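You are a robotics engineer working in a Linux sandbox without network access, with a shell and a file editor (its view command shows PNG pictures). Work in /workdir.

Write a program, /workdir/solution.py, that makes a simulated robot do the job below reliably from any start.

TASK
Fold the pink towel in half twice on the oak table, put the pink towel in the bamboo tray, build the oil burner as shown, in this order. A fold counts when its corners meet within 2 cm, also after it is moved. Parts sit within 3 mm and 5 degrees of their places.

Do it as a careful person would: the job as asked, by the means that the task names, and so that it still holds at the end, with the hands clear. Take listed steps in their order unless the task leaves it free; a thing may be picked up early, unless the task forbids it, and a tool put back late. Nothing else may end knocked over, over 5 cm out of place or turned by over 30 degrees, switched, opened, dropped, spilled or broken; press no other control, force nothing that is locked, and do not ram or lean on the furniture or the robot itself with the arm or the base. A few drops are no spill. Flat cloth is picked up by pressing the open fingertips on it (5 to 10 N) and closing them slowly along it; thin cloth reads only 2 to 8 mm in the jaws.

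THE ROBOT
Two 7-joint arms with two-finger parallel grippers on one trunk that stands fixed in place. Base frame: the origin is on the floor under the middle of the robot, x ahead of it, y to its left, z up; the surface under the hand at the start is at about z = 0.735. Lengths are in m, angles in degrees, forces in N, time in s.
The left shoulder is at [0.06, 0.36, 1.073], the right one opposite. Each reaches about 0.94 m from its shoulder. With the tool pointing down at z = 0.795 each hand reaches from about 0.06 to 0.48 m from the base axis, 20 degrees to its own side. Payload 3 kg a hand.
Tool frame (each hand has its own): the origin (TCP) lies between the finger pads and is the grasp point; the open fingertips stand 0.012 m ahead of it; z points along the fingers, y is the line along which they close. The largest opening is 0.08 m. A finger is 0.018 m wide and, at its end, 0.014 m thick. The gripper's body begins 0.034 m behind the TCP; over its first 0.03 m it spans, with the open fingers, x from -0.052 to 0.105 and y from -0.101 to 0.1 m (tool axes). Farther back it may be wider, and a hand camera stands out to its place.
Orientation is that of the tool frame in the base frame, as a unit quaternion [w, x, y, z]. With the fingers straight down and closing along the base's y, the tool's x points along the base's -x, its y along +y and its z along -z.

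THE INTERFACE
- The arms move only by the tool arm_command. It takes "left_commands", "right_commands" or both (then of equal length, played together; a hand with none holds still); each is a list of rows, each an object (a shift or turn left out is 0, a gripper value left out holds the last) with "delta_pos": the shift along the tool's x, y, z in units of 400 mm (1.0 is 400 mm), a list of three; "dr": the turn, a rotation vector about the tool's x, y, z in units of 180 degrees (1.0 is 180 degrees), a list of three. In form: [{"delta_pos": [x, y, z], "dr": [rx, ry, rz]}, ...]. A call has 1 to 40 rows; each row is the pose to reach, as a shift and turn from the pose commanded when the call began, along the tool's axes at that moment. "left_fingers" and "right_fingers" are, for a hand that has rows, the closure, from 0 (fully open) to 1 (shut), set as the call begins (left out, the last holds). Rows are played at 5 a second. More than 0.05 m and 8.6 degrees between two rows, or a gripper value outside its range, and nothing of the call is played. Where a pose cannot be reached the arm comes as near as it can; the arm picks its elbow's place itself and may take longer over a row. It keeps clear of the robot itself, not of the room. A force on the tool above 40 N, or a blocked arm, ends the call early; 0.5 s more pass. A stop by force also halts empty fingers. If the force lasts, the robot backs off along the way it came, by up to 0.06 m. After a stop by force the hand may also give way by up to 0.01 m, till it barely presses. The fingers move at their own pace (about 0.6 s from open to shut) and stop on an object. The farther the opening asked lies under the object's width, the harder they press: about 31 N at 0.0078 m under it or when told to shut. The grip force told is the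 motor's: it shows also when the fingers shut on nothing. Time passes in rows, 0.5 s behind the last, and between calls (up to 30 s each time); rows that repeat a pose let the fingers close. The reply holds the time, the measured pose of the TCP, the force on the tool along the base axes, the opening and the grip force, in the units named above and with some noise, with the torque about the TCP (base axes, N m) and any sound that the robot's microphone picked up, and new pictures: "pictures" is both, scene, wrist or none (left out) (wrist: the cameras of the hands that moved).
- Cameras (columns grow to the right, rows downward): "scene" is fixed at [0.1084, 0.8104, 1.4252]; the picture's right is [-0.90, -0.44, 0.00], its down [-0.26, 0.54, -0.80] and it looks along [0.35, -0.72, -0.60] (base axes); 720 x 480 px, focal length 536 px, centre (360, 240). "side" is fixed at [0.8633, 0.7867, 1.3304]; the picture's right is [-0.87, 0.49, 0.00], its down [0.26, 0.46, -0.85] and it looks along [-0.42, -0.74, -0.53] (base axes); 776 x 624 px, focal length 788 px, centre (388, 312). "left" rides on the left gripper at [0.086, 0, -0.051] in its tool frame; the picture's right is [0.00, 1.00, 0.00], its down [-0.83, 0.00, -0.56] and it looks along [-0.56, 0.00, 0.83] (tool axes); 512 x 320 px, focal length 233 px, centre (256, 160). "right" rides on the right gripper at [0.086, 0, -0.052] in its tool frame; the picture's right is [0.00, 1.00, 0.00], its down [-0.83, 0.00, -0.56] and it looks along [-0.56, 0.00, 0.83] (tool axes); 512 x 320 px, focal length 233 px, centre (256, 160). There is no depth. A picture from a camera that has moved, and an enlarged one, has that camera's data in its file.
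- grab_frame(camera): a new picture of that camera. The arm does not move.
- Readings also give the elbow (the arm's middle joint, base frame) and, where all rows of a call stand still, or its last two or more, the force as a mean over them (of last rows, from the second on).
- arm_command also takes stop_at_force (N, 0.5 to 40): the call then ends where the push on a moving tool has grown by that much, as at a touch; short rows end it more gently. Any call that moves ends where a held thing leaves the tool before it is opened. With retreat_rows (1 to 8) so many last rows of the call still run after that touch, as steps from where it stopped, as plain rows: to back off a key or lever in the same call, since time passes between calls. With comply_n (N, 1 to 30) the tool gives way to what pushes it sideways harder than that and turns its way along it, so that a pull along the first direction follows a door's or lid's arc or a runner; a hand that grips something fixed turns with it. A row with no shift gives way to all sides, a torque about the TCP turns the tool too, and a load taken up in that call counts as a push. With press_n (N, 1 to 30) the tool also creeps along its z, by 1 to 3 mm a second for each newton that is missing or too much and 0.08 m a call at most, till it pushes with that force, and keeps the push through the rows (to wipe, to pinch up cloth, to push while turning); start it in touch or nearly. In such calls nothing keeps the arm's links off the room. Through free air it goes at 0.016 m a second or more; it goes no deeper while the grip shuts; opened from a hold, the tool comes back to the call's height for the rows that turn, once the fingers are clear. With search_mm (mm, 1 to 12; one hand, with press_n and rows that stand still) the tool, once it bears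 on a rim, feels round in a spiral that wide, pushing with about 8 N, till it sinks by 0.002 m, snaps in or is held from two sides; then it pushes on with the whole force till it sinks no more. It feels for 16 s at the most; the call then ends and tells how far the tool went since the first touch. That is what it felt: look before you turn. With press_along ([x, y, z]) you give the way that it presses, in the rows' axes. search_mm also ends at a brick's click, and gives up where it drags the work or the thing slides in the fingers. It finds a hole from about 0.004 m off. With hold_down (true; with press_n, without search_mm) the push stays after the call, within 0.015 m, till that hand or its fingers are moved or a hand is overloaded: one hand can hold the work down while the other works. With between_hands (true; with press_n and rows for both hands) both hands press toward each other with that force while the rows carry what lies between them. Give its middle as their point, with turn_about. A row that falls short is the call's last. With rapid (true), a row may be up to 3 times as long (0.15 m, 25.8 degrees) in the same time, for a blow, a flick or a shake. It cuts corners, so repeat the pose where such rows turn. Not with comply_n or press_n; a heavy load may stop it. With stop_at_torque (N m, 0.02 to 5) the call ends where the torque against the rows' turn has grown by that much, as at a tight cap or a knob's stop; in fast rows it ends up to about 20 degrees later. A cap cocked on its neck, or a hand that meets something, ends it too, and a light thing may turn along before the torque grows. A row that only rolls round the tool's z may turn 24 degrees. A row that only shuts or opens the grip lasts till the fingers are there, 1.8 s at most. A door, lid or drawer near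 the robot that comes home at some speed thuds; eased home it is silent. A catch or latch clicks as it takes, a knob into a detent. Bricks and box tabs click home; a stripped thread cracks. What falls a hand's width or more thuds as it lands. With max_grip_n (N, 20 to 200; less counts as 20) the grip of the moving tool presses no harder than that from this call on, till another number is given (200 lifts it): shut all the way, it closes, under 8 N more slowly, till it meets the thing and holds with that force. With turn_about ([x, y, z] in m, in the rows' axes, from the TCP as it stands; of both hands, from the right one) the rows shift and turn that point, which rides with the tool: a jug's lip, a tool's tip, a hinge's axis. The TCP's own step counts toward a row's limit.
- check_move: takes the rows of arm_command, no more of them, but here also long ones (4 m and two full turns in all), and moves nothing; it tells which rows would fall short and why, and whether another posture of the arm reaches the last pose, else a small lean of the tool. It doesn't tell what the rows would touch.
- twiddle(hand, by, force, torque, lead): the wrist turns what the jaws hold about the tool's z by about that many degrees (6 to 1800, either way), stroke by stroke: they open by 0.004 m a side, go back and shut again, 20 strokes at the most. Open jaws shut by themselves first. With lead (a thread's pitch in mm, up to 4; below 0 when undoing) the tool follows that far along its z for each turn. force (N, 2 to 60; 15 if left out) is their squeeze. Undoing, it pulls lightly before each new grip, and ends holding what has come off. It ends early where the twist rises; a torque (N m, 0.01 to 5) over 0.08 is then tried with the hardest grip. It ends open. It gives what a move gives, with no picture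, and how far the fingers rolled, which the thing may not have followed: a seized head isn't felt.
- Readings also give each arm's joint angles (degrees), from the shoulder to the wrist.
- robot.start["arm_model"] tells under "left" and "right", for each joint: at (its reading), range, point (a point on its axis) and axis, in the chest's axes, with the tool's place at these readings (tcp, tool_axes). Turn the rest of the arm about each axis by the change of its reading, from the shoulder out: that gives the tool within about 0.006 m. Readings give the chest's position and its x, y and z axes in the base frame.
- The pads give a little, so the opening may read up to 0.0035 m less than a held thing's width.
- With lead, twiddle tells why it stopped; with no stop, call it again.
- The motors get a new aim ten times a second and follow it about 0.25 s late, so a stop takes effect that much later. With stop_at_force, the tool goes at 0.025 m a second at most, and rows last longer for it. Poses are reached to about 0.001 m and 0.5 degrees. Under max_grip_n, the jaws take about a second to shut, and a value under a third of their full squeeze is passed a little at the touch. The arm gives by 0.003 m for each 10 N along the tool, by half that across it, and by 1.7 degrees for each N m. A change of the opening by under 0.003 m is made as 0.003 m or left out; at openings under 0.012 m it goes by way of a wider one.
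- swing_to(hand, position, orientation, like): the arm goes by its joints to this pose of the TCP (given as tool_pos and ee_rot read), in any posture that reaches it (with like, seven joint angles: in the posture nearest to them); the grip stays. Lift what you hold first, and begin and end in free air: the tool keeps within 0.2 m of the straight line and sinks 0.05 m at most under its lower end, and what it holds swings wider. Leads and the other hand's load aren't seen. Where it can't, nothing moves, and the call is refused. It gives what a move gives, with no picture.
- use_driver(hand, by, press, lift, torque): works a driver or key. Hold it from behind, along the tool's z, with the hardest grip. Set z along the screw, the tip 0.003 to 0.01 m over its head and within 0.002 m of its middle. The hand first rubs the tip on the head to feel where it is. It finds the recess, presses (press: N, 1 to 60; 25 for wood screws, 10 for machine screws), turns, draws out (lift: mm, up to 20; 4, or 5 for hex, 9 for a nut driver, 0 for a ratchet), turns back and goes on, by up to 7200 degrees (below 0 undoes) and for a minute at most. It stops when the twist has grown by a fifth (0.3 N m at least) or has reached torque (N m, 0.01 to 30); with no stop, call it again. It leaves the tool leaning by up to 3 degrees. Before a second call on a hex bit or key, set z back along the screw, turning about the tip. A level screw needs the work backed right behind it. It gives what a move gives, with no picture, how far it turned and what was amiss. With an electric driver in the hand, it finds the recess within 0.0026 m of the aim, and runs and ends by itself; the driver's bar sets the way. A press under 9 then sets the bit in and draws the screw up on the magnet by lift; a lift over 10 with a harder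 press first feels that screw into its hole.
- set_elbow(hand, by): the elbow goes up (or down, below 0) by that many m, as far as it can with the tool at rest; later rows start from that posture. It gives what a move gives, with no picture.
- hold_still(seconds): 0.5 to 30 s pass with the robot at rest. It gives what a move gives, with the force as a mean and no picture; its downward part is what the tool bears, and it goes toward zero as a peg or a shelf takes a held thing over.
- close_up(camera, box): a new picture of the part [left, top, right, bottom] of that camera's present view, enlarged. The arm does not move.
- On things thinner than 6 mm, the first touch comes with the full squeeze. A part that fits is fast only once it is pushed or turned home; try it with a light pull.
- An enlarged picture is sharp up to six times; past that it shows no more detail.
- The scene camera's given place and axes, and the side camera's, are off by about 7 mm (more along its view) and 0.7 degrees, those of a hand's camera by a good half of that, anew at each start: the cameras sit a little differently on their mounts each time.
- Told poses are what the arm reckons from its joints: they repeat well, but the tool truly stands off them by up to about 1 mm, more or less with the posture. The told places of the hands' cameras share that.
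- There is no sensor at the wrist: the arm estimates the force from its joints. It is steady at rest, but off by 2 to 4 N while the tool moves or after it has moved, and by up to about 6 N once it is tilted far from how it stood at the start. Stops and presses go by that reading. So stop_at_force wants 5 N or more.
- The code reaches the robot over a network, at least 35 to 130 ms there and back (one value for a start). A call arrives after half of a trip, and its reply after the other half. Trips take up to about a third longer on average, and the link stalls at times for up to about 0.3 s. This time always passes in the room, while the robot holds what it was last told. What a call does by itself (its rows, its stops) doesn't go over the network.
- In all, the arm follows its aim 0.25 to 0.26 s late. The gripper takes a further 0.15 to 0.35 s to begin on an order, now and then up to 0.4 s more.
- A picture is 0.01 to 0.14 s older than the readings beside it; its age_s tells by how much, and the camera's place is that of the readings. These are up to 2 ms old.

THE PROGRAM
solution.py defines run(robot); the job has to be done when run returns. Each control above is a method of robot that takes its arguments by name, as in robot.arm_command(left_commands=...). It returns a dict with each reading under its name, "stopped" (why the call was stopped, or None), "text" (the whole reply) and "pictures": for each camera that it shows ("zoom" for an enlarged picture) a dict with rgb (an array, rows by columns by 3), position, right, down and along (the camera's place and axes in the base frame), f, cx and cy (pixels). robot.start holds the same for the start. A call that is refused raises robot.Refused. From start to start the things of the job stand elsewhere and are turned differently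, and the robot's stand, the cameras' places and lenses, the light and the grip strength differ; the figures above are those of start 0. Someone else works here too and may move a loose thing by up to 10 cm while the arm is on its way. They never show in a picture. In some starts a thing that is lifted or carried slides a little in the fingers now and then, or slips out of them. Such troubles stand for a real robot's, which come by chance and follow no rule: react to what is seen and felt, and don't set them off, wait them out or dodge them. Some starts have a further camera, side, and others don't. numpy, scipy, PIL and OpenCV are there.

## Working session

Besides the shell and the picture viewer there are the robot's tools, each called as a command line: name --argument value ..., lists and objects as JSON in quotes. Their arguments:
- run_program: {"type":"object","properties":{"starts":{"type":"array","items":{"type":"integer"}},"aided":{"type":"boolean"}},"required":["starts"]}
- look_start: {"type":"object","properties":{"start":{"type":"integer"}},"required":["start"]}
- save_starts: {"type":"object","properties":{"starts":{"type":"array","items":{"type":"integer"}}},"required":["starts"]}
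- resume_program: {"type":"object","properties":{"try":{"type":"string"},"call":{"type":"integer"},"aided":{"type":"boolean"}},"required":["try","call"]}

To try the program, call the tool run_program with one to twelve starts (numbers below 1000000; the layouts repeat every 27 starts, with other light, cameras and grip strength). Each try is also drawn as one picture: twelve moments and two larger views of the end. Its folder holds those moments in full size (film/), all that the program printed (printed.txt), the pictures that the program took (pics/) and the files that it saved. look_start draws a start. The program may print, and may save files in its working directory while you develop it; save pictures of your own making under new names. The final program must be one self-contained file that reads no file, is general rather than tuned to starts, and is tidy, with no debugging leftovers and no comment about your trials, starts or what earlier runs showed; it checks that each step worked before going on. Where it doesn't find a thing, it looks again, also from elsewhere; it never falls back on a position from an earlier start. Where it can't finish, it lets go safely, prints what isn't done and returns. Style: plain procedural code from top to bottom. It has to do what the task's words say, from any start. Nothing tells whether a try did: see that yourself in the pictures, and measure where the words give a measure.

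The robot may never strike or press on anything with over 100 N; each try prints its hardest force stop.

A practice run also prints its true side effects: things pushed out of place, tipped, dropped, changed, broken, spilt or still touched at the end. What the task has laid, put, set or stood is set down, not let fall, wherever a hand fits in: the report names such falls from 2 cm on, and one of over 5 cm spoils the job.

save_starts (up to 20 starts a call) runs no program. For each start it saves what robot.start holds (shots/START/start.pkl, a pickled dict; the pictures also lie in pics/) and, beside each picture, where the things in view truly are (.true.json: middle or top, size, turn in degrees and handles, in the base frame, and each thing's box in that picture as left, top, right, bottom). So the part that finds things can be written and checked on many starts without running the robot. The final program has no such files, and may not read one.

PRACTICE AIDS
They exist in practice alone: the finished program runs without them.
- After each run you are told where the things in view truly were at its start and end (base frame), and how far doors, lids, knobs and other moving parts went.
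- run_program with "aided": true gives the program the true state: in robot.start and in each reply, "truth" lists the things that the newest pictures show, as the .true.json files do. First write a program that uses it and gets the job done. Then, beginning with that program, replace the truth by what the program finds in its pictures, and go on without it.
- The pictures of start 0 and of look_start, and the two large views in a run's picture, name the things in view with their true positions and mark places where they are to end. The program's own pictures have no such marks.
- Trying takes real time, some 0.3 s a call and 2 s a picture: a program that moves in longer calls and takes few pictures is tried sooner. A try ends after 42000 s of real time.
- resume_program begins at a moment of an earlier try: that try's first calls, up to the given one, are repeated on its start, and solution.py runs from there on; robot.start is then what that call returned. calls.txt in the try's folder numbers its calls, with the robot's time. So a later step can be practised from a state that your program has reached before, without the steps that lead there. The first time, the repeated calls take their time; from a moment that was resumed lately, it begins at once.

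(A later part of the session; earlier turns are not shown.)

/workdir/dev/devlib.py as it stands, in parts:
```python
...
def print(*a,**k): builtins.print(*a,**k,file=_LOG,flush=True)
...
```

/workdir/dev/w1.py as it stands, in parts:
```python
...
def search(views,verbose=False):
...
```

View /workdir/tmp/m246.png

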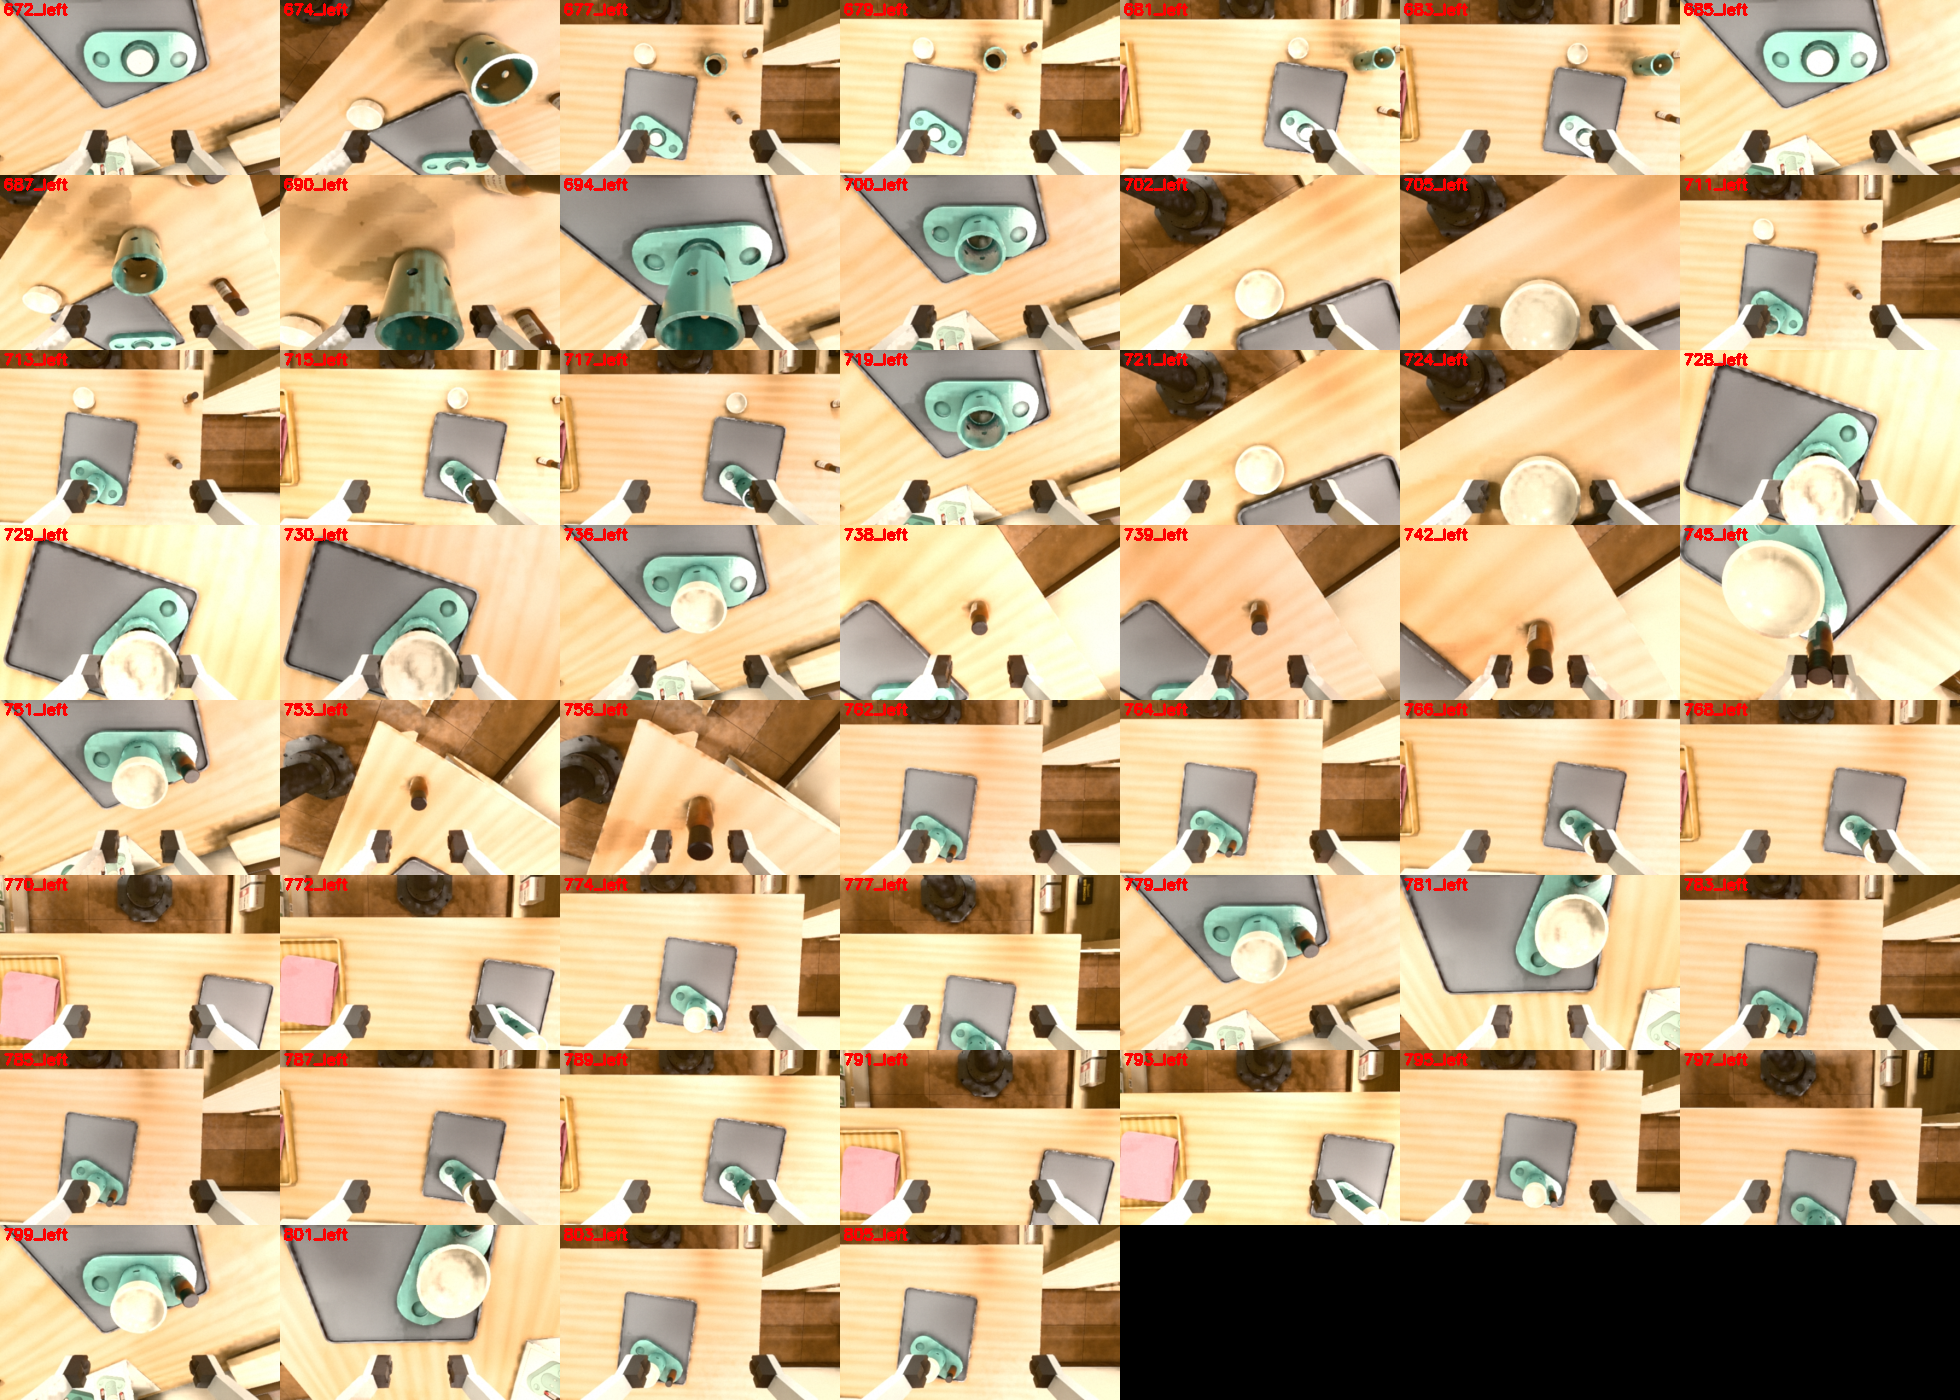

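View /workdir/tmp/m250.png

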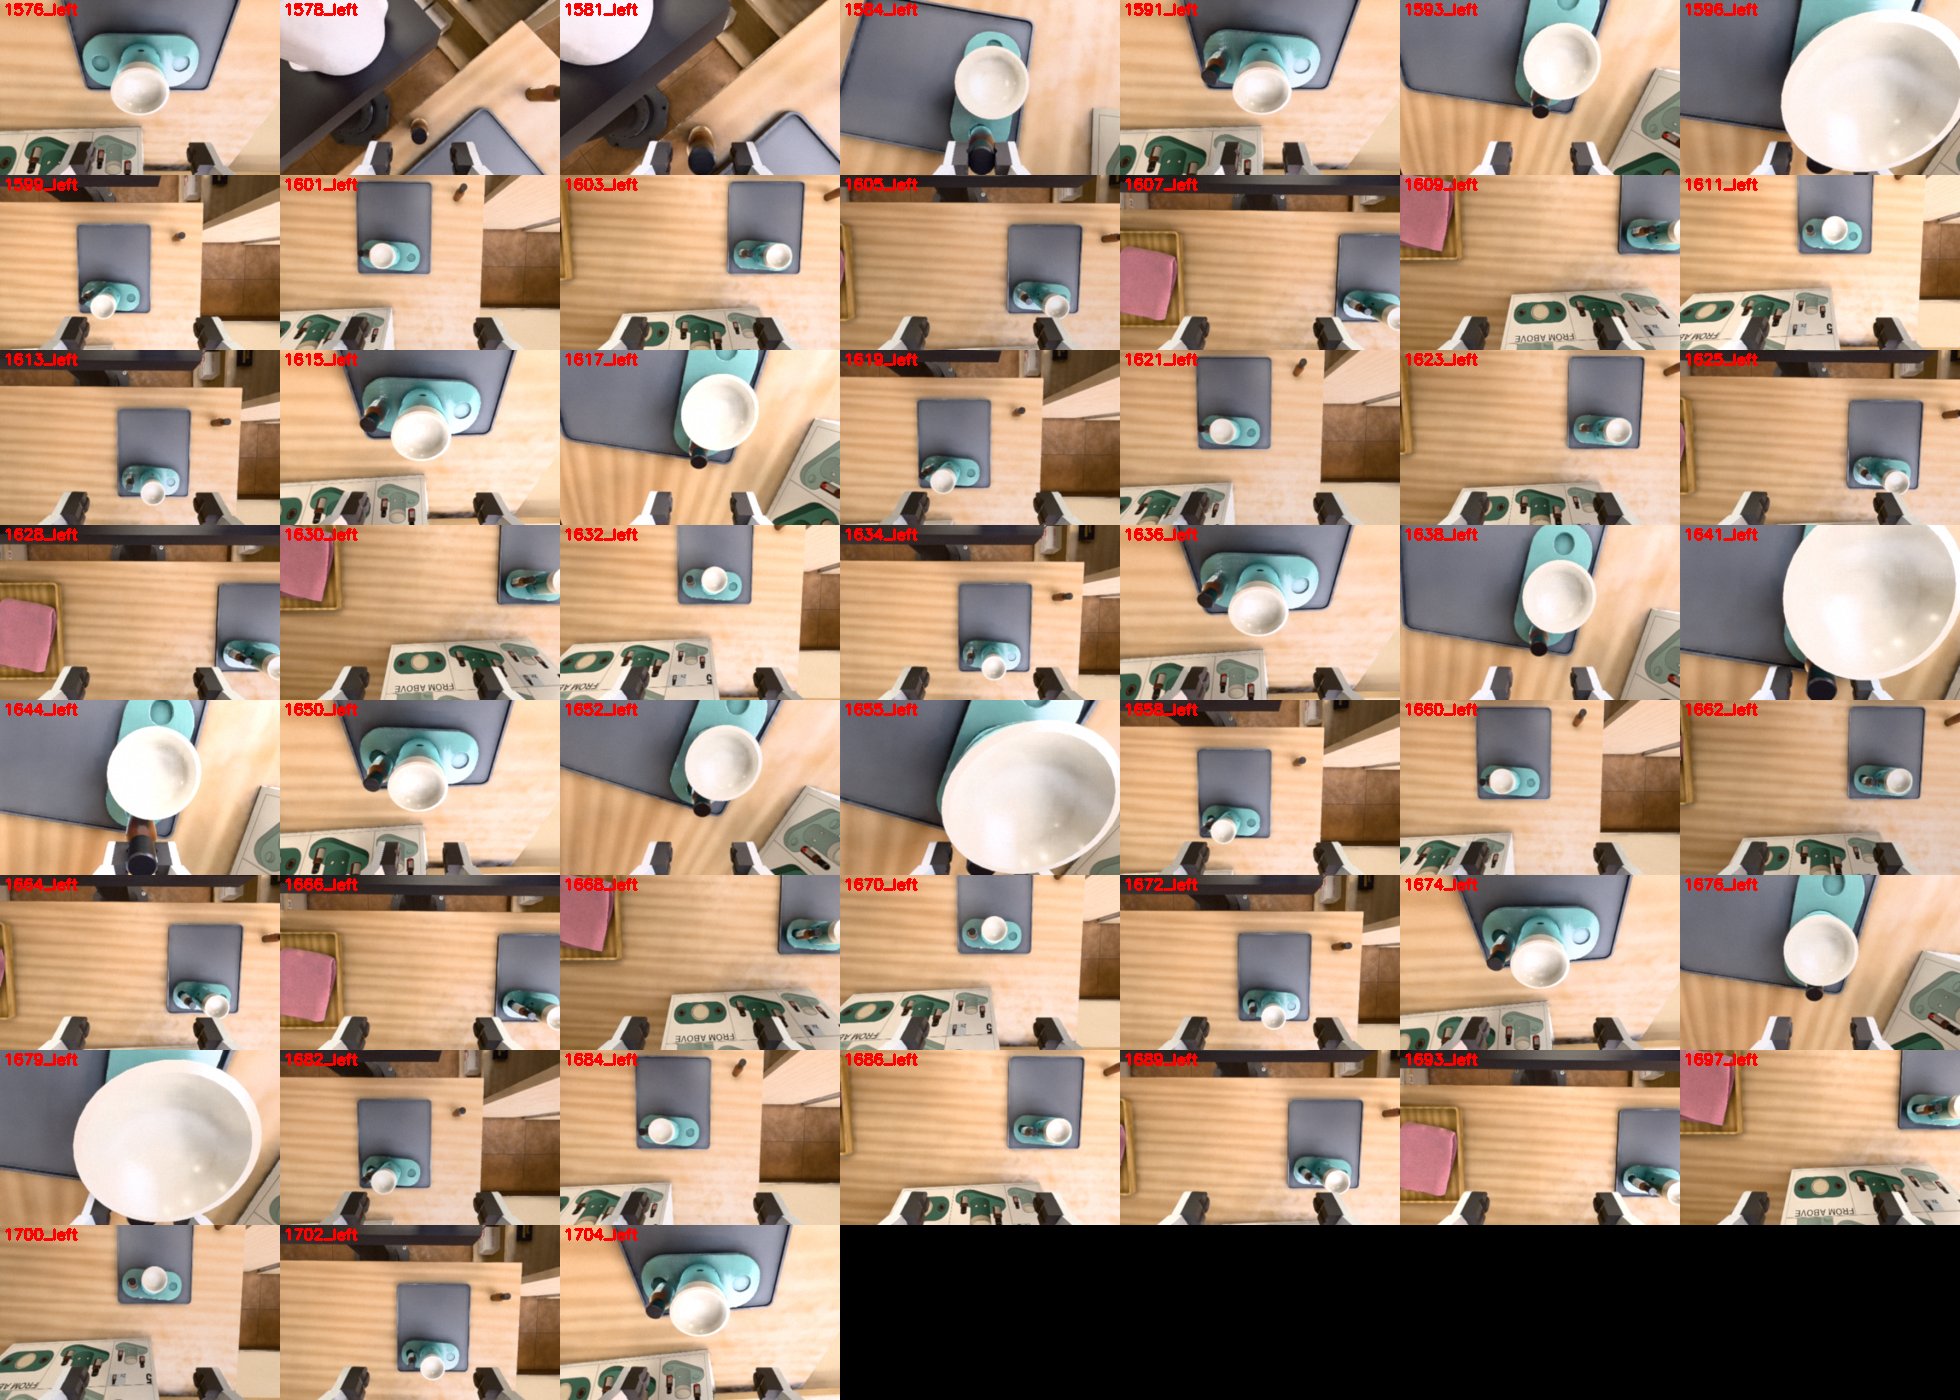

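```bash
cd /workdir && cat runs/093_start250/pics/1584_left.json; echo; sed -n 1500,1530p runs/093_start250/calls.txt | cut -c1-200; echo; sed -n 695,715p runs/093_start246/calls.txt | cut -c1-200; cat dev/w1.py; python3 - <<'E'
import cv2,numpy as np
T=[]
for n in (1576,1581,1584,1591,1593,1638,1644,1650,1652):
    im=cv2.resize(cv2.imread(f'/workdir/runs/093_start250/pics/{n}_left.png'),(660,412),interpolation=cv2.INTER_CUBIC);cv2.putText(im,str(n),(3,20),0,0.7,(0,0,255),2);T.append(im)
cv2.imwrite('/workdir/tmp/m250b.png',np.vstack([np.hstack(T[i:i+3]) for i in (0,3,6)]))
E
cat src/b_motion.py
```

```text
{"position": [0.5089, 0.3169, 0.9309], "right": [0.9849, 0.1729, 0.0013], "down": [0.1721, -0.9797, -0.1036], "along": [-0.0165, 0.1023, -0.9946], "f": 233.4, "cx": 256.0, "cy": 160.0, "age_s": 0.051}
1500 2894.3 s arm_command
1501 2897.3 s arm_command
1502 2898.4 s arm_command
1503 2899.6 s arm_command
1504 2901.9 s arm_command
1505 2901.9 s grab_frame
1506 2905.4 s arm_command
1507 2905.5 s grab_frame
1508 2906.3 s arm_command
1509 2908.4 s arm_command
1510 2908.5 s grab_frame
1511 2910.3 s arm_command
1512 2913.8 s arm_command
1513 2913.8 s grab_frame
1514 2915.1 s arm_command
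1515 2917.3 s arm_command
1516 2934.5 s arm_command
1517 2935.8 s arm_command
1518 2937.0 s arm_command
1519 2940.7 s arm_command
1520 2940.7 s grab_frame
1521 2945.1 s arm_command
1522 2945.1 s grab_frame
1523 2945.9 s arm_command
1524 2947.8 s arm_command
1525 2947.9 s grab_frame
1526 2949.1 s arm_command
1527 2953.0 s arm_command
1528 2953.1 s grab_frame
1529 2954.7 s arm_command
1530 2954.7 s grab_frame

695 1435.7 s arm_command
696 1438.8 s arm_command
697 1439.0 s grab_frame
698 1442.8 s arm_command
699 1443.0 s grab_frame
700 1444.0 s arm_command
701 1446.2 s arm_command
702 1446.4 s grab_frame
703 1448.4 s arm_command
704 1450.2 s arm_command
705 1451.4 s arm_command
706 1452.7 s arm_command
707 1456.2 s arm_command
708 1456.3 s grab_frame
709 1457.5 s arm_command
710 1457.7 s grab_frame
711 1460.2 s arm_command
712 1460.3 s grab_frame
713 1461.5 s arm_command
714 1461.7 s grab_frame
715 1473.6 s arm_command
exec(open('/workdir/dev/off.py').read()); exec(open('/workdir/src/f_parts.py').read())
import json,time,os
from PIL import Image
A=unit([-0.5623,0,0.8269]); RT=np.array([0,1.,0]); M=np.stack([RT,np.cross(A,RT),A],1)
def raw(path):
    j=json.load(open(path[:-4]+'.json')); v={k:np.array(x,float) if isinstance(x,list) else x for k,x in j.items()}
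    v['rgb']=np.array(Image.open(path).convert('RGB'))
    R=Rotation.from_matrix(np.stack([v['right'],v['down'],v['along']],1)@M.T).as_matrix()
    return v,(v['position']-R@CAMERA,R)
def parts_views(run,ids,n):
    # the given camera data is off the nominal mount by a fixed amount: take it from the start, where the tool is known
    v0,(p0,R0)=raw(run+'/pics/000_left.png'); D=R0.T@down(0)
    V=[raw(f'{run}/pics/{i:03d}_left.png') for i in ids]
    m=np.median([fit_mount(v,.0801)[0] for v,_ in V],0)
    out=[]
    for v,(p,R) in V:
        R=R@D; p=v['position']-R@CAMERA
        out.append(dict(mounted(v,(p,R),m),gap=.08))
    L=LAYOUTS[n%27]; g=lambda name:[t for t in L if t['name']==name]
    b=g('bamboo tray')[0]; b=np.array(b.get('top') or b['centre']); world.clear()
    world.update(bamboo=(at(b,.755),0),front=b[0]-.2,middle=b[1]+.345,parts=[])
    l=g('oil burner leaflet'); world['leaflet']=(at(l[0]['centre']-.0965*heading(l[0]['yaw']+90),TABLE),l[0]['yaw']+90) if l else (np.array([b[0]+.25,b[1]+.35,TABLE]),0)
    return out
def search(views,verbose=False):
    world['parts']=[]; world.pop('base',0)
    *world['tray'], tray = find_shape(views, (-1, 0, 0.5), TABLE + 0.009, tray_edges, np.arange(-90, 90, 2))
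    centre, yaw, base = find_shape(views, TEAL, TABLE + 0.018, lambda yaw: base_edges(ORIGIN, yaw), np.arange(-90, 90, 3))
    move_base(centre,yaw); print('tray',mm(world['tray'][0]),round(tray,2),'base',mm(centre),round(base,2),end=' | ')
    for kind in sorted(ORDER,key=lambda k:-PARTS[k]['radius']):
        foot,lies,score=likeliest_part(views,kind,world['parts']); world['parts'].append(dict(kind=kind,foot=foot,lies=lies,built=False))
        print(kind,mm(foot[:2]),lies,round(score,2),end=' | ')
    print()
    if verbose:
        for g,w,_ in guesses(views,'bottle'): print('  ',mm(g),round(w,2),[round(fit_part(v,'bottle',g,.012)[1],2) for v in views])
if __name__=='__main__':
    V=parts_views('runs/088_start216',[196,198,200,202,206,209,211,213],216)
    print([mm(v['tool'][0]) for v in V])
    search(V[:4],1); search(V,1)
    V=parts_views('runs/088_start216',[14,16,19,21],216); search(V,1)
# ---------------------------------------------------------------- geometry

def unit(v):
    v = np.asarray(v, float)
    return v / np.linalg.norm(v)


def at(p, z):
    return np.array([p[0], p[1], z], float)


def heading(degrees):
    return np.array([np.cos(np.radians(degrees)), np.sin(np.radians(degrees)), 0.0])


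def bearing(v):
    return np.degrees(np.arctan2(v[1], v[0]))


def apart(a, b):
    return float(np.hypot(a[0] - b[0], a[1] - b[1]))


def down(yaw=0.0, pitch=0.0):
    """Fingers down. At yaw 0 the camera is on the robot's side; at pitch 34 it looks straight down."""
    return Rotation.from_euler('ZY', [yaw, 180 + pitch], degrees=True).as_matrix()


def leaned(R, toward, degrees):
    """The orientation R with the top of the hand leaned toward a level direction."""
    return Rotation.from_rotvec(np.cross(UP, unit(at(toward, 0))) * np.radians(degrees)).as_matrix() @ R


def yaw_of(hand, R):
    """The hand's yaw, counted within the range of its wrist."""
    middle = -60 * SIDE[hand]
    return middle + (bearing(R[:, 1]) - 90 - middle + 180) % 360 - 180


def ring(centre, radius, count=16):
    angles = np.linspace(0, 2 * np.pi, count, endpoint=False)
    return np.asarray(centre, float) + radius * np.stack([np.cos(angles), np.sin(angles), 0 * angles], 1)


def outline(corners, count=20):
    return np.concatenate([np.linspace(a, b, count, endpoint=False)
                           for a, b in zip(corners, np.roll(corners, -1, 0))])


def rectangle(centre, yaw, length, width):
    u, v = heading(yaw) * length / 2, heading(yaw + 90) * width / 2
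    return np.asarray(centre, float) + np.array([u + v, -u + v, -u - v, u - v])


def inside(points, centre, yaw, length, width):
    """How far points lie inside a rectangle; below 0 outside it."""
    offset = np.asarray(points)[..., :2] - centre[:2]
    return np.minimum(length / 2 - np.abs(offset @ heading(yaw)[:2]), width / 2 - np.abs(offset @ heading(yaw + 90)[:2]))


# ---------------------------------------------------------------- moving

def call(name, **arguments):
    reply = getattr(state['robot'], name)(**arguments)
    if 'left_tool_pos' in reply:
        state['now'] = reply
    return reply


def pose(hand):
    w, x, y, z = state['now'][hand + '_ee_rot']
    return np.array(state['now'][hand + '_tool_pos']), Rotation.from_quat([x, y, z, w]).as_matrix()


def gap(hand):
    return state['now'][hand + '_finger_gap']


def miss(goals):
    """How far the hands are from their goals, in units of 4 mm and 2 degrees."""
    return max(max(np.linalg.norm(p - pose(hand)[0]) / 0.004, np.degrees(Rotation.from_matrix(R.T @ pose(hand)[1]).magnitude()) / 2)
               for hand, (p, R) in goals.items())


def send(paths, openings, options):
    """One arm command. True if nothing stopped it."""
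    arguments = dict(options)
    for hand, path in paths.items():
        p0, R0 = pose(hand)
        arguments[hand + '_commands'] = [{'delta_pos': (R0.T @ (p - p0) / 0.4).tolist(),
                                          'dr': (Rotation.from_matrix(R0.T @ R).as_rotvec() / np.pi).tolist()} for p, R in path]
        if openings and hand in openings:
            arguments[hand + '_fingers'] = float(np.clip(1 - openings[hand] / 0.08, 0, 1))
    reply = call('arm_command', **arguments)
    log_reply(reply, options)  # DEV
    return not reply['stopped']


def play(paths, openings=None, **options):
    """Play a list of poses for each hand. True if nothing stopped them and the last one was reached."""
    for first in range(0, len(next(iter(paths.values()))), 40):
        ends = {hand: path[:first + 40][-1] for hand, path in paths.items()}
        if not send({hand: path[first:first + 40] for hand, path in paths.items()}, openings, options):
            return False
        if 'press_n' not in options and miss(ends) > 1:
            note_miss(ends)  # DEV
            # Rows count from the commanded pose, which lies off the measured one while the hand presses on something.
            if miss(ends) > 4 or not send({hand: [end] for hand, end in ends.items()}, None, {}) or miss(ends) > 1:
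                return False
    return True


def between(hand, a, b, share):
    """The pose part way from a to b; the wrist turns the way that its range allows."""
    yaws = [yaw_of(hand, R) for R in (a[1], b[1])]
    tilts = [Rotation.from_matrix(down(yaw).T @ R).as_rotvec() for yaw, R in zip(yaws, (a[1], b[1]))]
    tilt = Rotation.from_rotvec(tilts[0] + (tilts[1] - tilts[0]) * share).as_matrix()
    return a[0] + (b[0] - a[0]) * share, down(yaws[0] + (yaws[1] - yaws[0]) * share) @ tilt


def move(*stops, step=0.045, rest=0, openings=None, **options):
    """Go along straight lines through stops, each a dict of hand: (position, orientation)."""
    last = {hand: pose(hand) for hand in stops[0]}
    paths = {hand: [] for hand in last}
    for stop in stops:
        count = 1
        for hand, (p, R) in stop.items():
            half = between(hand, last[hand], (p, R), 0.5)[1]
            turn = sum(np.degrees(Rotation.from_matrix(half.T @ end).magnitude()) for end in (last[hand][1], R))
            count = max(count, int(np.ceil(max(np.linalg.norm(p - last[hand][0]) / step, turn / 7.8))))
        for hand in stop:
            paths[hand] += [between(hand, last[hand], stop[hand], (k + 1) / count) for k in range(count)]
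        last = stop
    return play({hand: path + path[-1:] * rest for hand, path in paths.items()}, openings, **options)


def stay(hands, rows=1, openings=None, **options):
    return play({hand: [pose(hand)] * rows for hand in hands}, openings, **options)


def shoulder(hand):
    return np.array([0.06, 0.36 * SIDE[hand], 1.073])


def arm_shape(hand, p, R):
    """With the elbow up: the distance from the shoulder to the wrist, and how far the wrist is bent (degrees)."""
    flange = p - 0.207 * R[:, 2] - shoulder(hand)
    out = unit(at(flange, 0))
    wrist = flange - 0.088 * unit(out - (out @ R[:, 2]) * R[:, 2])
    span = np.linalg.norm(wrist)
    dip = np.arccos(min(1, (span ** 2 + 0.0476) / (0.7856 * span))) - np.arcsin(wrist[2] / span)
    return span, 78 - np.degrees(dip + np.arcsin(out @ R[:, 2]))


def strain(hand, p, R):
    """How far a pose lies outside the arm's easy range (m); 0 within it."""
    span, bend = arm_shape(hand, p, R)
    turn = SIDE[hand] * (yaw_of(hand, R) - bearing(p - shoulder(hand)))
    return max(0, 0.245 - span, span - 0.70, (-12 - bend) / 1000, (turn - 105) / 1000, (-195 - turn) / 1000)


def parking(hand):
    return np.array([0.52, 0.46 * SIDE[hand], 1.1]), down(-60 * SIDE[hand])


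def crossing_room(hand, goal, z, points, load):
    """The least room that the hand and the part in it have on the way to a goal at the height z.

    A height that the arm cannot reach counts as a lack of room. So does turning the hand far with a nearly
    straight wrist, which winds the forearm up."""
    ends = [(at(p, max(p[2], z)), R) for p, R in (pose(hand), goal)]
    turn = abs(yaw_of(hand, goal[1]) - yaw_of(hand, ends[0][1]))
    room = 0.003 if any(p[2] == z and arm_shape(hand, p, R)[0] > 0.71 for p, R in ends) and z > 0.96 else 1.0
    for share in np.linspace(0, 1, 21)[1:-1]:
        p, R = between(hand, *ends, share)
        room = min(room, clearance(p, R, gap(hand), points), 0.015 + (arm_shape(hand, p, R)[1] - min(35, turn / 2)) / 4000)
        if load:
            shape = PARTS[load['kind']]
            high = points[(points[:, 2] > p[2] - shape['height'] - 0.012) & (points[:, 2] < p[2])]
            room = min(room, np.linalg.norm((high - p)[:, :2], axis=1).min(initial=1) - shape['radius'])
    return room


def cross_over(goals, height, openings=None, rest=0, load=None):
    """Rise to this height, or higher if something is in the way, cross over and come down to the goals."""
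    if 'bamboo' in world:
        points = obstacles(load)
        height = max(np.arange(height, 1.1, 0.015), default=height,
                     key=lambda z: min(0.015, *(crossing_room(hand, goals[hand], z, points, load) for hand in goals)))
    up, over = {}, {}
    for hand, (p, R) in goals.items():
        p0, R0 = pose(hand)
        up[hand] = at(p0, max(p0[2], height)), R0
        over[hand] = at(p, max(p[2], height)), R
    stops = [stop for stop, before in ((up, {h: pose(h) for h in goals}), (over, up), (goals, over))
             if stop is over or any(np.linalg.norm(stop[h][0] - before[h][0]) > 0.001 for h in goals)]
    return move(*stops, step=0.03 if load else 0.045, openings=openings, rest=rest)


def unwind(hand):
    """Take an arm up into free air and swing it back into its usual posture."""
    for _ in range(15):
        p, R = pose(hand)
        if p[2] > 0.93:
            break
        out = unit(at(p - shoulder(hand), 0))
        if state['now'][hand + '_joint angles'][5] < -20 and p[2] > 0.8:
            R = leaned(R, -out, 7)
        away = 0.025 * heading(90 * SIDE[hand]) * (apart(p, pose(OTHER[hand])[0]) < 0.3)
        move({hand: (p + away + 0.03 * (out if arm_shape(hand, p, R)[0] < 0.25 and p[2] > 0.77 else UP), R)})
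    home = np.array([0.68, 0.28 * SIDE[hand], 1.11])
    cross_over({hand: (home, down())}, 1.05)
    note_joints('unwind', hand)  # DEV
    try:
        call('swing_to', hand=hand, position=home.tolist(), orientation=[0, 0, 1, 0], like=state['robot'].start[hand + '_joint angles'])
    except state['robot'].Refused:
        pass
    note_joints('  to', hand)  # DEV


def raise_elbows(hands):
    """Bring elbows that have drifted sideways back up."""
    for hand in hands:
        if abs(state['now'][hand + '_joint angles'][2]) > 25:
            call('set_elbow', hand=hand, by=0.2)


def travel(goals, height=0.92, openings=None, rest=0, load=None):
    """Cross over to the goals. Empty hands that fall short are unwound and try once more."""
    raise_elbows(goals)
    if cross_over(goals, height, openings, rest, load):
        raise_elbows(goals)
        return True
    if load or state['now']['stopped']:
        return False
    for hand in goals:
        unwind(hand)
    return cross_over(goals, height, openings, rest)


def rise(hands, by):
    return move({hand: (pose(hand)[0] + UP * by, pose(hand)[1]) for hand in hands}, step=0.025)


def wound_up(hand):
    joints = state['now'][hand + '_joint angles']
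    return abs(joints[2]) > 45 or abs(joints[4]) > 80


def park(*hands):
    away = [hand for hand in hands if np.linalg.norm(pose(hand)[0] - parking(hand)[0]) > 0.02]
    for hand in away:
        if wound_up(hand):
            unwind(hand)
        travel({hand: parking(hand)}, 0.95)


# ---------------------------------------------------------------- keeping clear

def leaflet_points(margin=0.0):
    """Points on the face of the leaflet, which leans back from its foot."""
    centre, yaw = world['leaflet']
    foot = centre + np.linspace(-0.21 - margin, 0.21 + margin, 30)[:, None] * heading(yaw + 90)
    return np.concatenate([foot + rise * (UP + 0.45 * heading(yaw)) for rise in np.arange(0, 0.28 + margin, 0.015)])


def extent(part):
    """How far a part reaches out from its middle, seen from above."""
    shape = PARTS[part['kind']]
    return shape['radius'] if part['lies'] is None else np.hypot(shape['radius'], shape['height'] / 2)


def obstacles(skip=None):
    """Points on everything that a hand must not touch."""
    front, middle = world['front'], world['middle']
    heights = np.arange(0.75, 1.25, 0.03)
    points = [[(front - 0.01, y, z) for y in middle + np.arange(0.59, 0.85, 0.03) for z in heights],
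              [(x, middle + 0.59, z) for x in front - np.arange(0.01, 0.3, 0.03) for z in heights],
              outline(rectangle(*world['bamboo'], 0.28, 0.226), 30)]
    for z in heights[:12]:
        points += [ring((0.06, y, z), 0.09) for y in (0.36, -0.36)]
    points += [leaflet_points(), world.get('heap', np.empty((0, 3)))]
    if 'tray' in world:
        points.append(outline(rectangle(*world['tray'], 0.268, 0.218), 30))
    if 'base' in world:
        points.append(base_outline(*world['base']))
    for part in world.get('parts', []):
        shape = PARTS[part['kind']]
        if part is not skip and part['lies'] is None:
            points += [ring(part['foot'] + UP * shape['height'] * share, shape['radius']) for share in (0.4, 0.7, 1)]
        elif part is not skip:
            points += [outline(rectangle(part['foot'] + UP * shape['radius'] * k, part['lies'], shape['height'], 2 * shape['radius']), 6)
                       for k in (1, 1.8)]
    return np.concatenate(points)


def clearance(p, R, opening, points):
    """The least distance from the hand at this pose to the points and to the table."""
    inner = opening / 2
    boxes = np.array([
        [(-0.009, inner, -0.012), (0.009, inner + 0.014, 0.012)],
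        [(-0.011, inner, -0.04), (0.011, inner + 0.026, -0.012)],
        [(-0.052, 0, -0.11), (0.035, 0.101, -0.034)],
        [(0.0, 0, -0.11), (0.11, 0.025, -0.034)],
        [(-0.08, 0, -0.3), (0.08, 0.08, -0.11)]])
    local = (points - p) @ R
    local = local[np.abs(local).max(1) < 0.33]
    local[:, 1] = np.abs(local[:, 1])
    outside = np.maximum(np.maximum(boxes[:, :1] - local, local - boxes[:, 1:]), 0)
    lowest = min(p[2] + R[2] @ (x, y, -0.034) for x, y in ((-0.052, 0.1), (-0.052, -0.1), (0.11, 0.025), (0.11, -0.025)))
    return min(np.linalg.norm(outside, axis=2).min(initial=1.0), lowest - TABLE)


def base_outline(centre, yaw, count=12):
    """Points round the top edge of the burner's base."""
    u, v = heading(yaw), heading(yaw + 90)
    angles = np.linspace(-np.pi / 2, np.pi / 2, count)[:, None]
    half = np.concatenate([0.045 * u + 0.04 * (np.cos(angles) * u + np.sin(angles) * v),
                           np.linspace(0.04, -0.04, count // 2)[:, None] * u + 0.04 * v])
    return centre + np.concatenate([half, -half])
```

View /workdir/tmp/m250b.png

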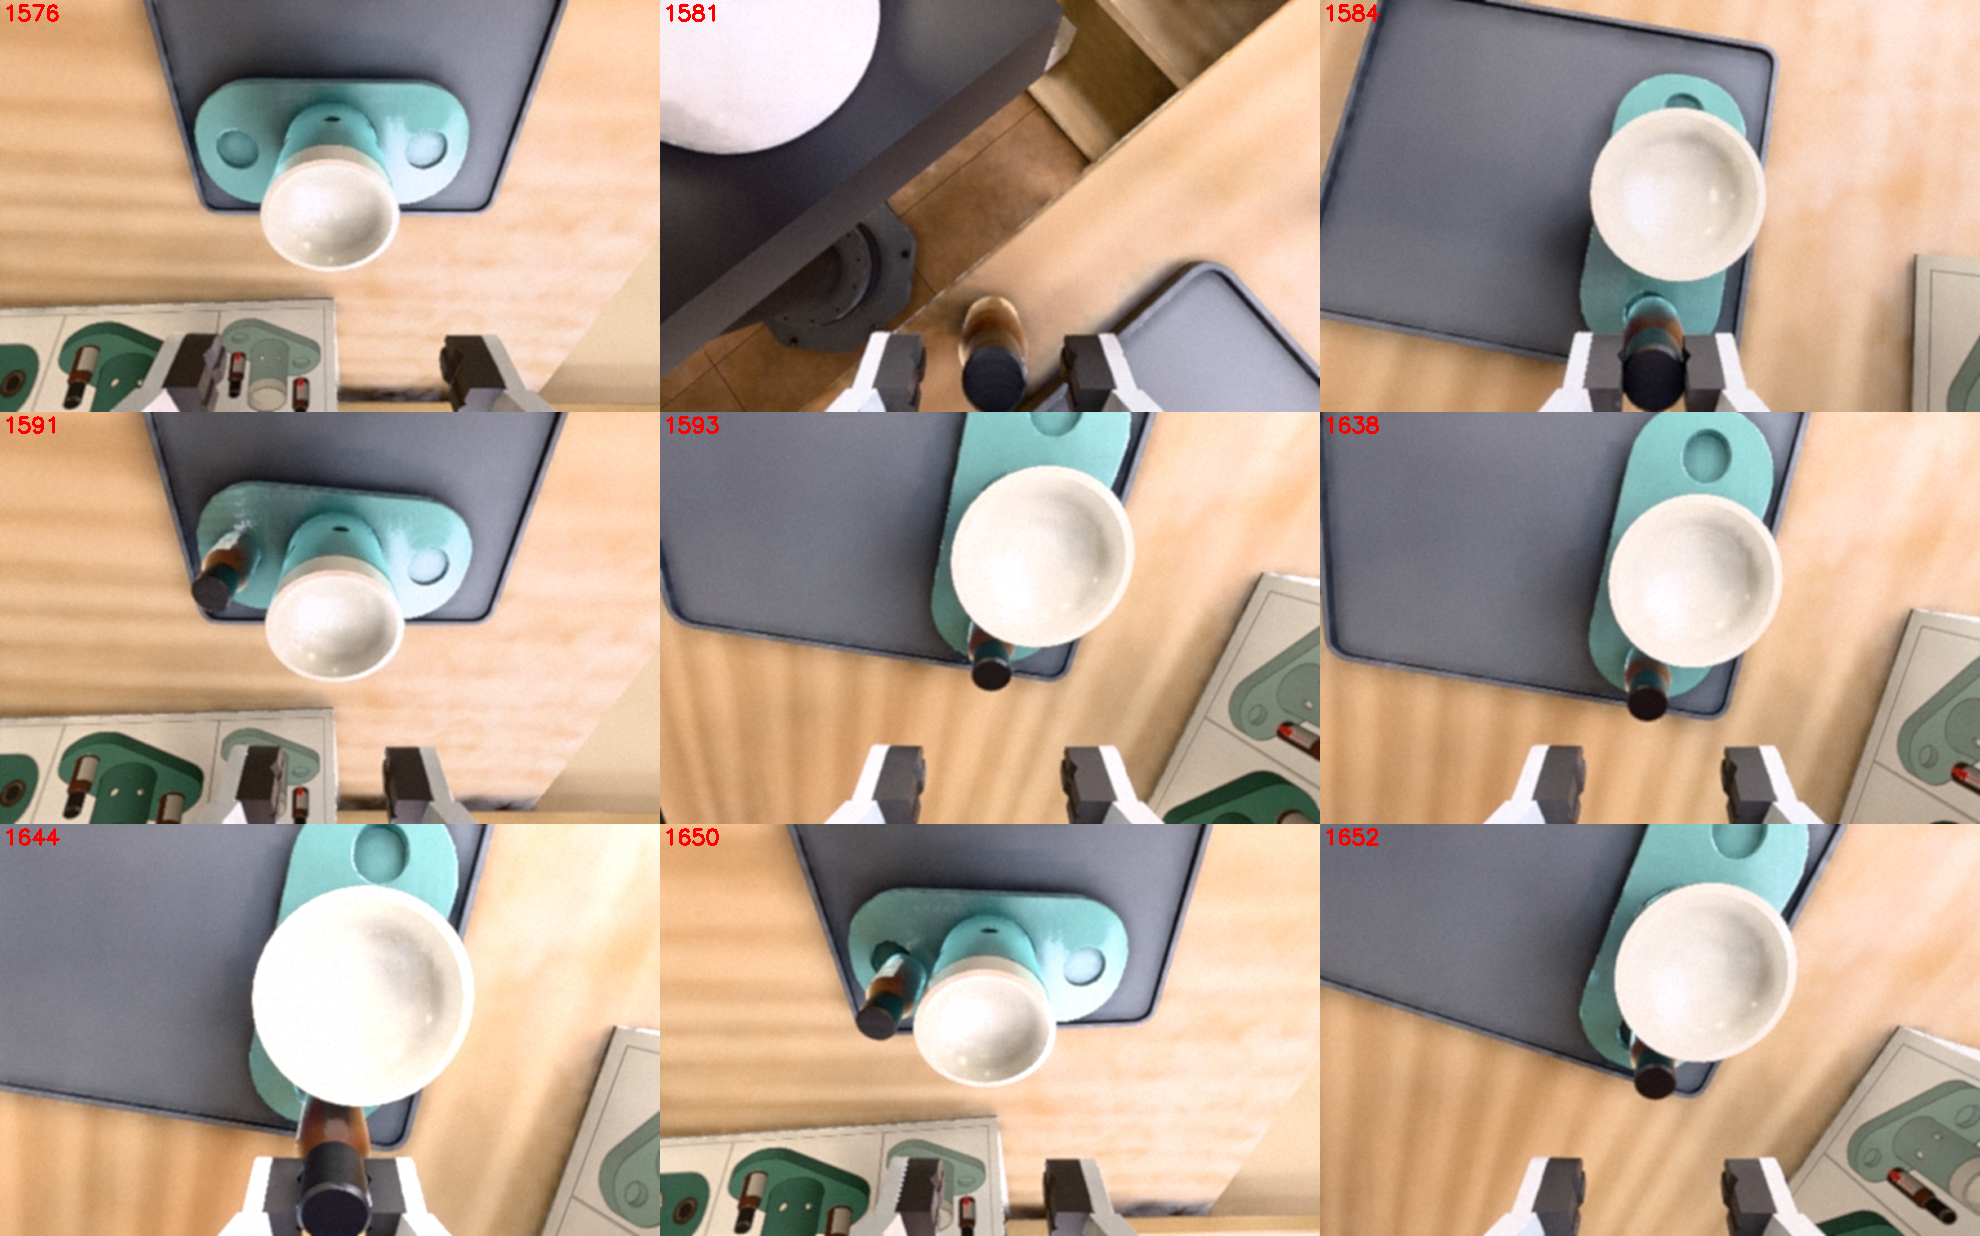

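```bash
cd /workdir && grep -n "^def " src/c_see.py src/d_fit.py | cut -c1-150; python3 - <<'E'
import re
s=open('/workdir/solution.py').read()
for n in ('fit_part','fit_shape','base_edges','hidden_mask','part_edges','edge_score','mounted'):
    m=re.search(r'^def '+n+r'\(.*?(?=^def )',s,re.S|re.M)
    if m: print(m.group(0))
E
```

```text
src/c_see.py:3:def project(view, points):
src/c_see.py:10:def rays(view, pixels):
src/c_see.py:16:def locate(view, pixels, z):
src/c_see.py:22:def sample(image, pixels):
src/c_see.py:31:def fill_hull(mask, view, points):
src/c_see.py:35:def finger_mask(view):
src/c_see.py:46:def on_table(points, margin=0.0):
src/c_see.py:51:def pixel_grid(view):
src/c_see.py:58:def washed_out(picture):
src/c_see.py:63:def pinkness(view):
src/c_see.py:71:def towel_mask(view):
src/c_see.py:83:def towel_outline(view, z=TABLE + 0.003):
src/c_see.py:102:def signed_area(points):
src/c_see.py:107:def turning(edge, reach):
src/c_see.py:113:def outline_corners(edge):
src/c_see.py:120:def sharp_corners(edge):
src/c_see.py:126:def corner_at(edge, index):
src/c_see.py:136:def corner_near(edge, guess, reach):
src/c_see.py:142:def box_of(edge):
src/c_see.py:150:def hem_pairs(edge):
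src/d_fit.py:3:def channel(view, weights):
src/d_fit.py:8:def circle(centre, radius, count=40):
src/d_fit.py:14:def line(a, b, count=12):
src/d_fit.py:18:def joined(*curves):
src/d_fit.py:22:def rounded(centre, yaw, length, width, radius):
src/d_fit.py:33:def cylinder(foot, radius, low, high, eye):
src/d_fit.py:43:def tones(view):
src/d_fit.py:55:def edge_score(view, image, edges, span, shifts=ORIGIN):
src/d_fit.py:67:def shift_grid(reach, rise=0.0):
src/d_fit.py:72:def climb(score, start, steps):
src/d_fit.py:79:def fit_shape(view, shape, place, reach, yaws=(0,)):
src/d_fit.py:89:def part_edges(kind, foot, eye):
src/d_fit.py:99:def fit_part(view, kind, foot, reach):
src/d_fit.py:104:def fit_lying(view, kind, place, reach, yaws):
src/d_fit.py:120:def base_edges(centre, yaw):
src/d_fit.py:125:def pad_edges(opening):
src/d_fit.py:132:def mounted(picture, tool, mount):
src/d_fit.py:140:def fit_mount(picture, opening):
src/d_fit.py:151:def table_map(z):
src/d_fit.py:156:def hidden_mask(view):
src/d_fit.py:167:def from_above(views, weights, z):
src/d_fit.py:173:def seen_mean(maps):
src/d_fit.py:177:def match(maps, shape, yaws=(0,)):
src/d_fit.py:192:def find_shape(views, weights, z, shape, yaws=(0,), margin=0.0):
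src/d_fit.py:202:def table_edges(yaw):
src/d_fit.py:208:def leaflet_edge(yaw):
src/d_fit.py:212:def tray_edges(yaw):
src/d_fit.py:216:def bamboo_edges(yaw):
src/d_fit.py:221:def wedge_scores(view, p, ways, shifts, span):
src/d_fit.py:228:def sight_line(view, p, heights, other, edge):
src/d_fit.py:236:def top_corner(view, start, ways):
src/d_fit.py:244:def corner_spread(close, above, guess, ways, level):
def fit_part(view, kind, foot, reach):
    foot, _, score = fit_shape(view, lambda place, yaw: part_edges(kind, place, view['position']), foot, reach)
    return foot, score



def fit_shape(view, shape, place, reach, yaws=(0,)):
    """Fit shape(place, yaw) to a picture, within reach of a place. Returns the place, the yaw and the score."""
    image, shifts = tones(view), shift_grid(reach)
    scores = np.array([edge_score(view, image, shape(place, yaw), 1.5, shifts) for yaw in yaws])
    turn, shift = np.unravel_index(np.argmax(scores), scores.shape)
    best, score = climb(lambda x: edge_score(view, image, shape(at(x, place[2]), x[2]), 0.8),
                        at(place + shifts[shift, 0], yaws[turn]), np.array([0.0007, 0.0007, 0.7]))
    return at(best, place[2]), best[2], score



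def base_edges(centre, yaw):
    return joined(rounded(centre, yaw, 0.17, 0.0796, 0.0375), circle(centre, -0.0297),
                  *(circle(centre + side * 0.06 * heading(yaw), -0.0132, 24) for side in (-1, 1)))



def hidden_mask(view):
    """The pixels that show the fingers or the leaflet."""
    mask = finger_mask(view).astype(np.uint8)
    if 'leaflet' in world:
        sheet = leaflet_points(0.01)
        sheet = sheet[(sheet - view['position']) @ view['along'] > 0.02]
        if len(sheet):
            fill_hull(mask, view, sheet)
    return mask > 0



def part_edges(kind, foot, eye):
    if kind == 'tealight':
        return circle(foot + UP * 0.016, 0.019)
    if kind == 'dish':
        return joined(*cylinder(foot, 0.0288, 0.0075, 0.021, eye))
    if kind == 'chimney':
        return joined(*cylinder(foot, 0.029, 0, 0.068, eye), circle(foot + UP * 0.068, 0.0248))
    return joined(*cylinder(foot, 0.0122, 0.0005, 0.033, eye)[:3], *cylinder(foot, 0.0094, 0.045, 0.0603, eye)[1:])



def edge_score(view, image, edges, span, shifts=ORIGIN):
    """How well the picture's edges follow the curves (0 to 1), for each shift of them."""
    points, along = edges
    tangent = project(view, points + 1e-4 * along) - project(view, points)
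    tangent *= span / np.linalg.norm(tangent, axis=1, keepdims=True)
    pixels = project(view, points + shifts)
    across, beside = (np.linalg.norm(sample(image, pixels - d) - sample(image, pixels + d), axis=-1)
                      for d in (tangent[:, ::-1] * (1, -1), tangent))
    fit = (across - beside) / np.sqrt(across ** 2 + beside ** 2 + 0.15 ** 2)
    return np.nansum(fit, -1) / np.sqrt(len(points) * np.maximum(np.isfinite(fit).sum(-1), 1))



def mounted(picture, tool, mount):
    """The picture of a hand's camera, placed by the tool's pose and the camera's mount (x, y, z, roll)."""
    p, R = tool
    along = unit([-0.5623, 0, 0.8269])
    right = Rotation.from_rotvec(along * mount[3]).apply([0, 1, 0])
    return dict(picture, tool=tool, position=p + R @ mount[:3], along=R @ along, right=R @ right, down=R @ np.cross(along, right))
```

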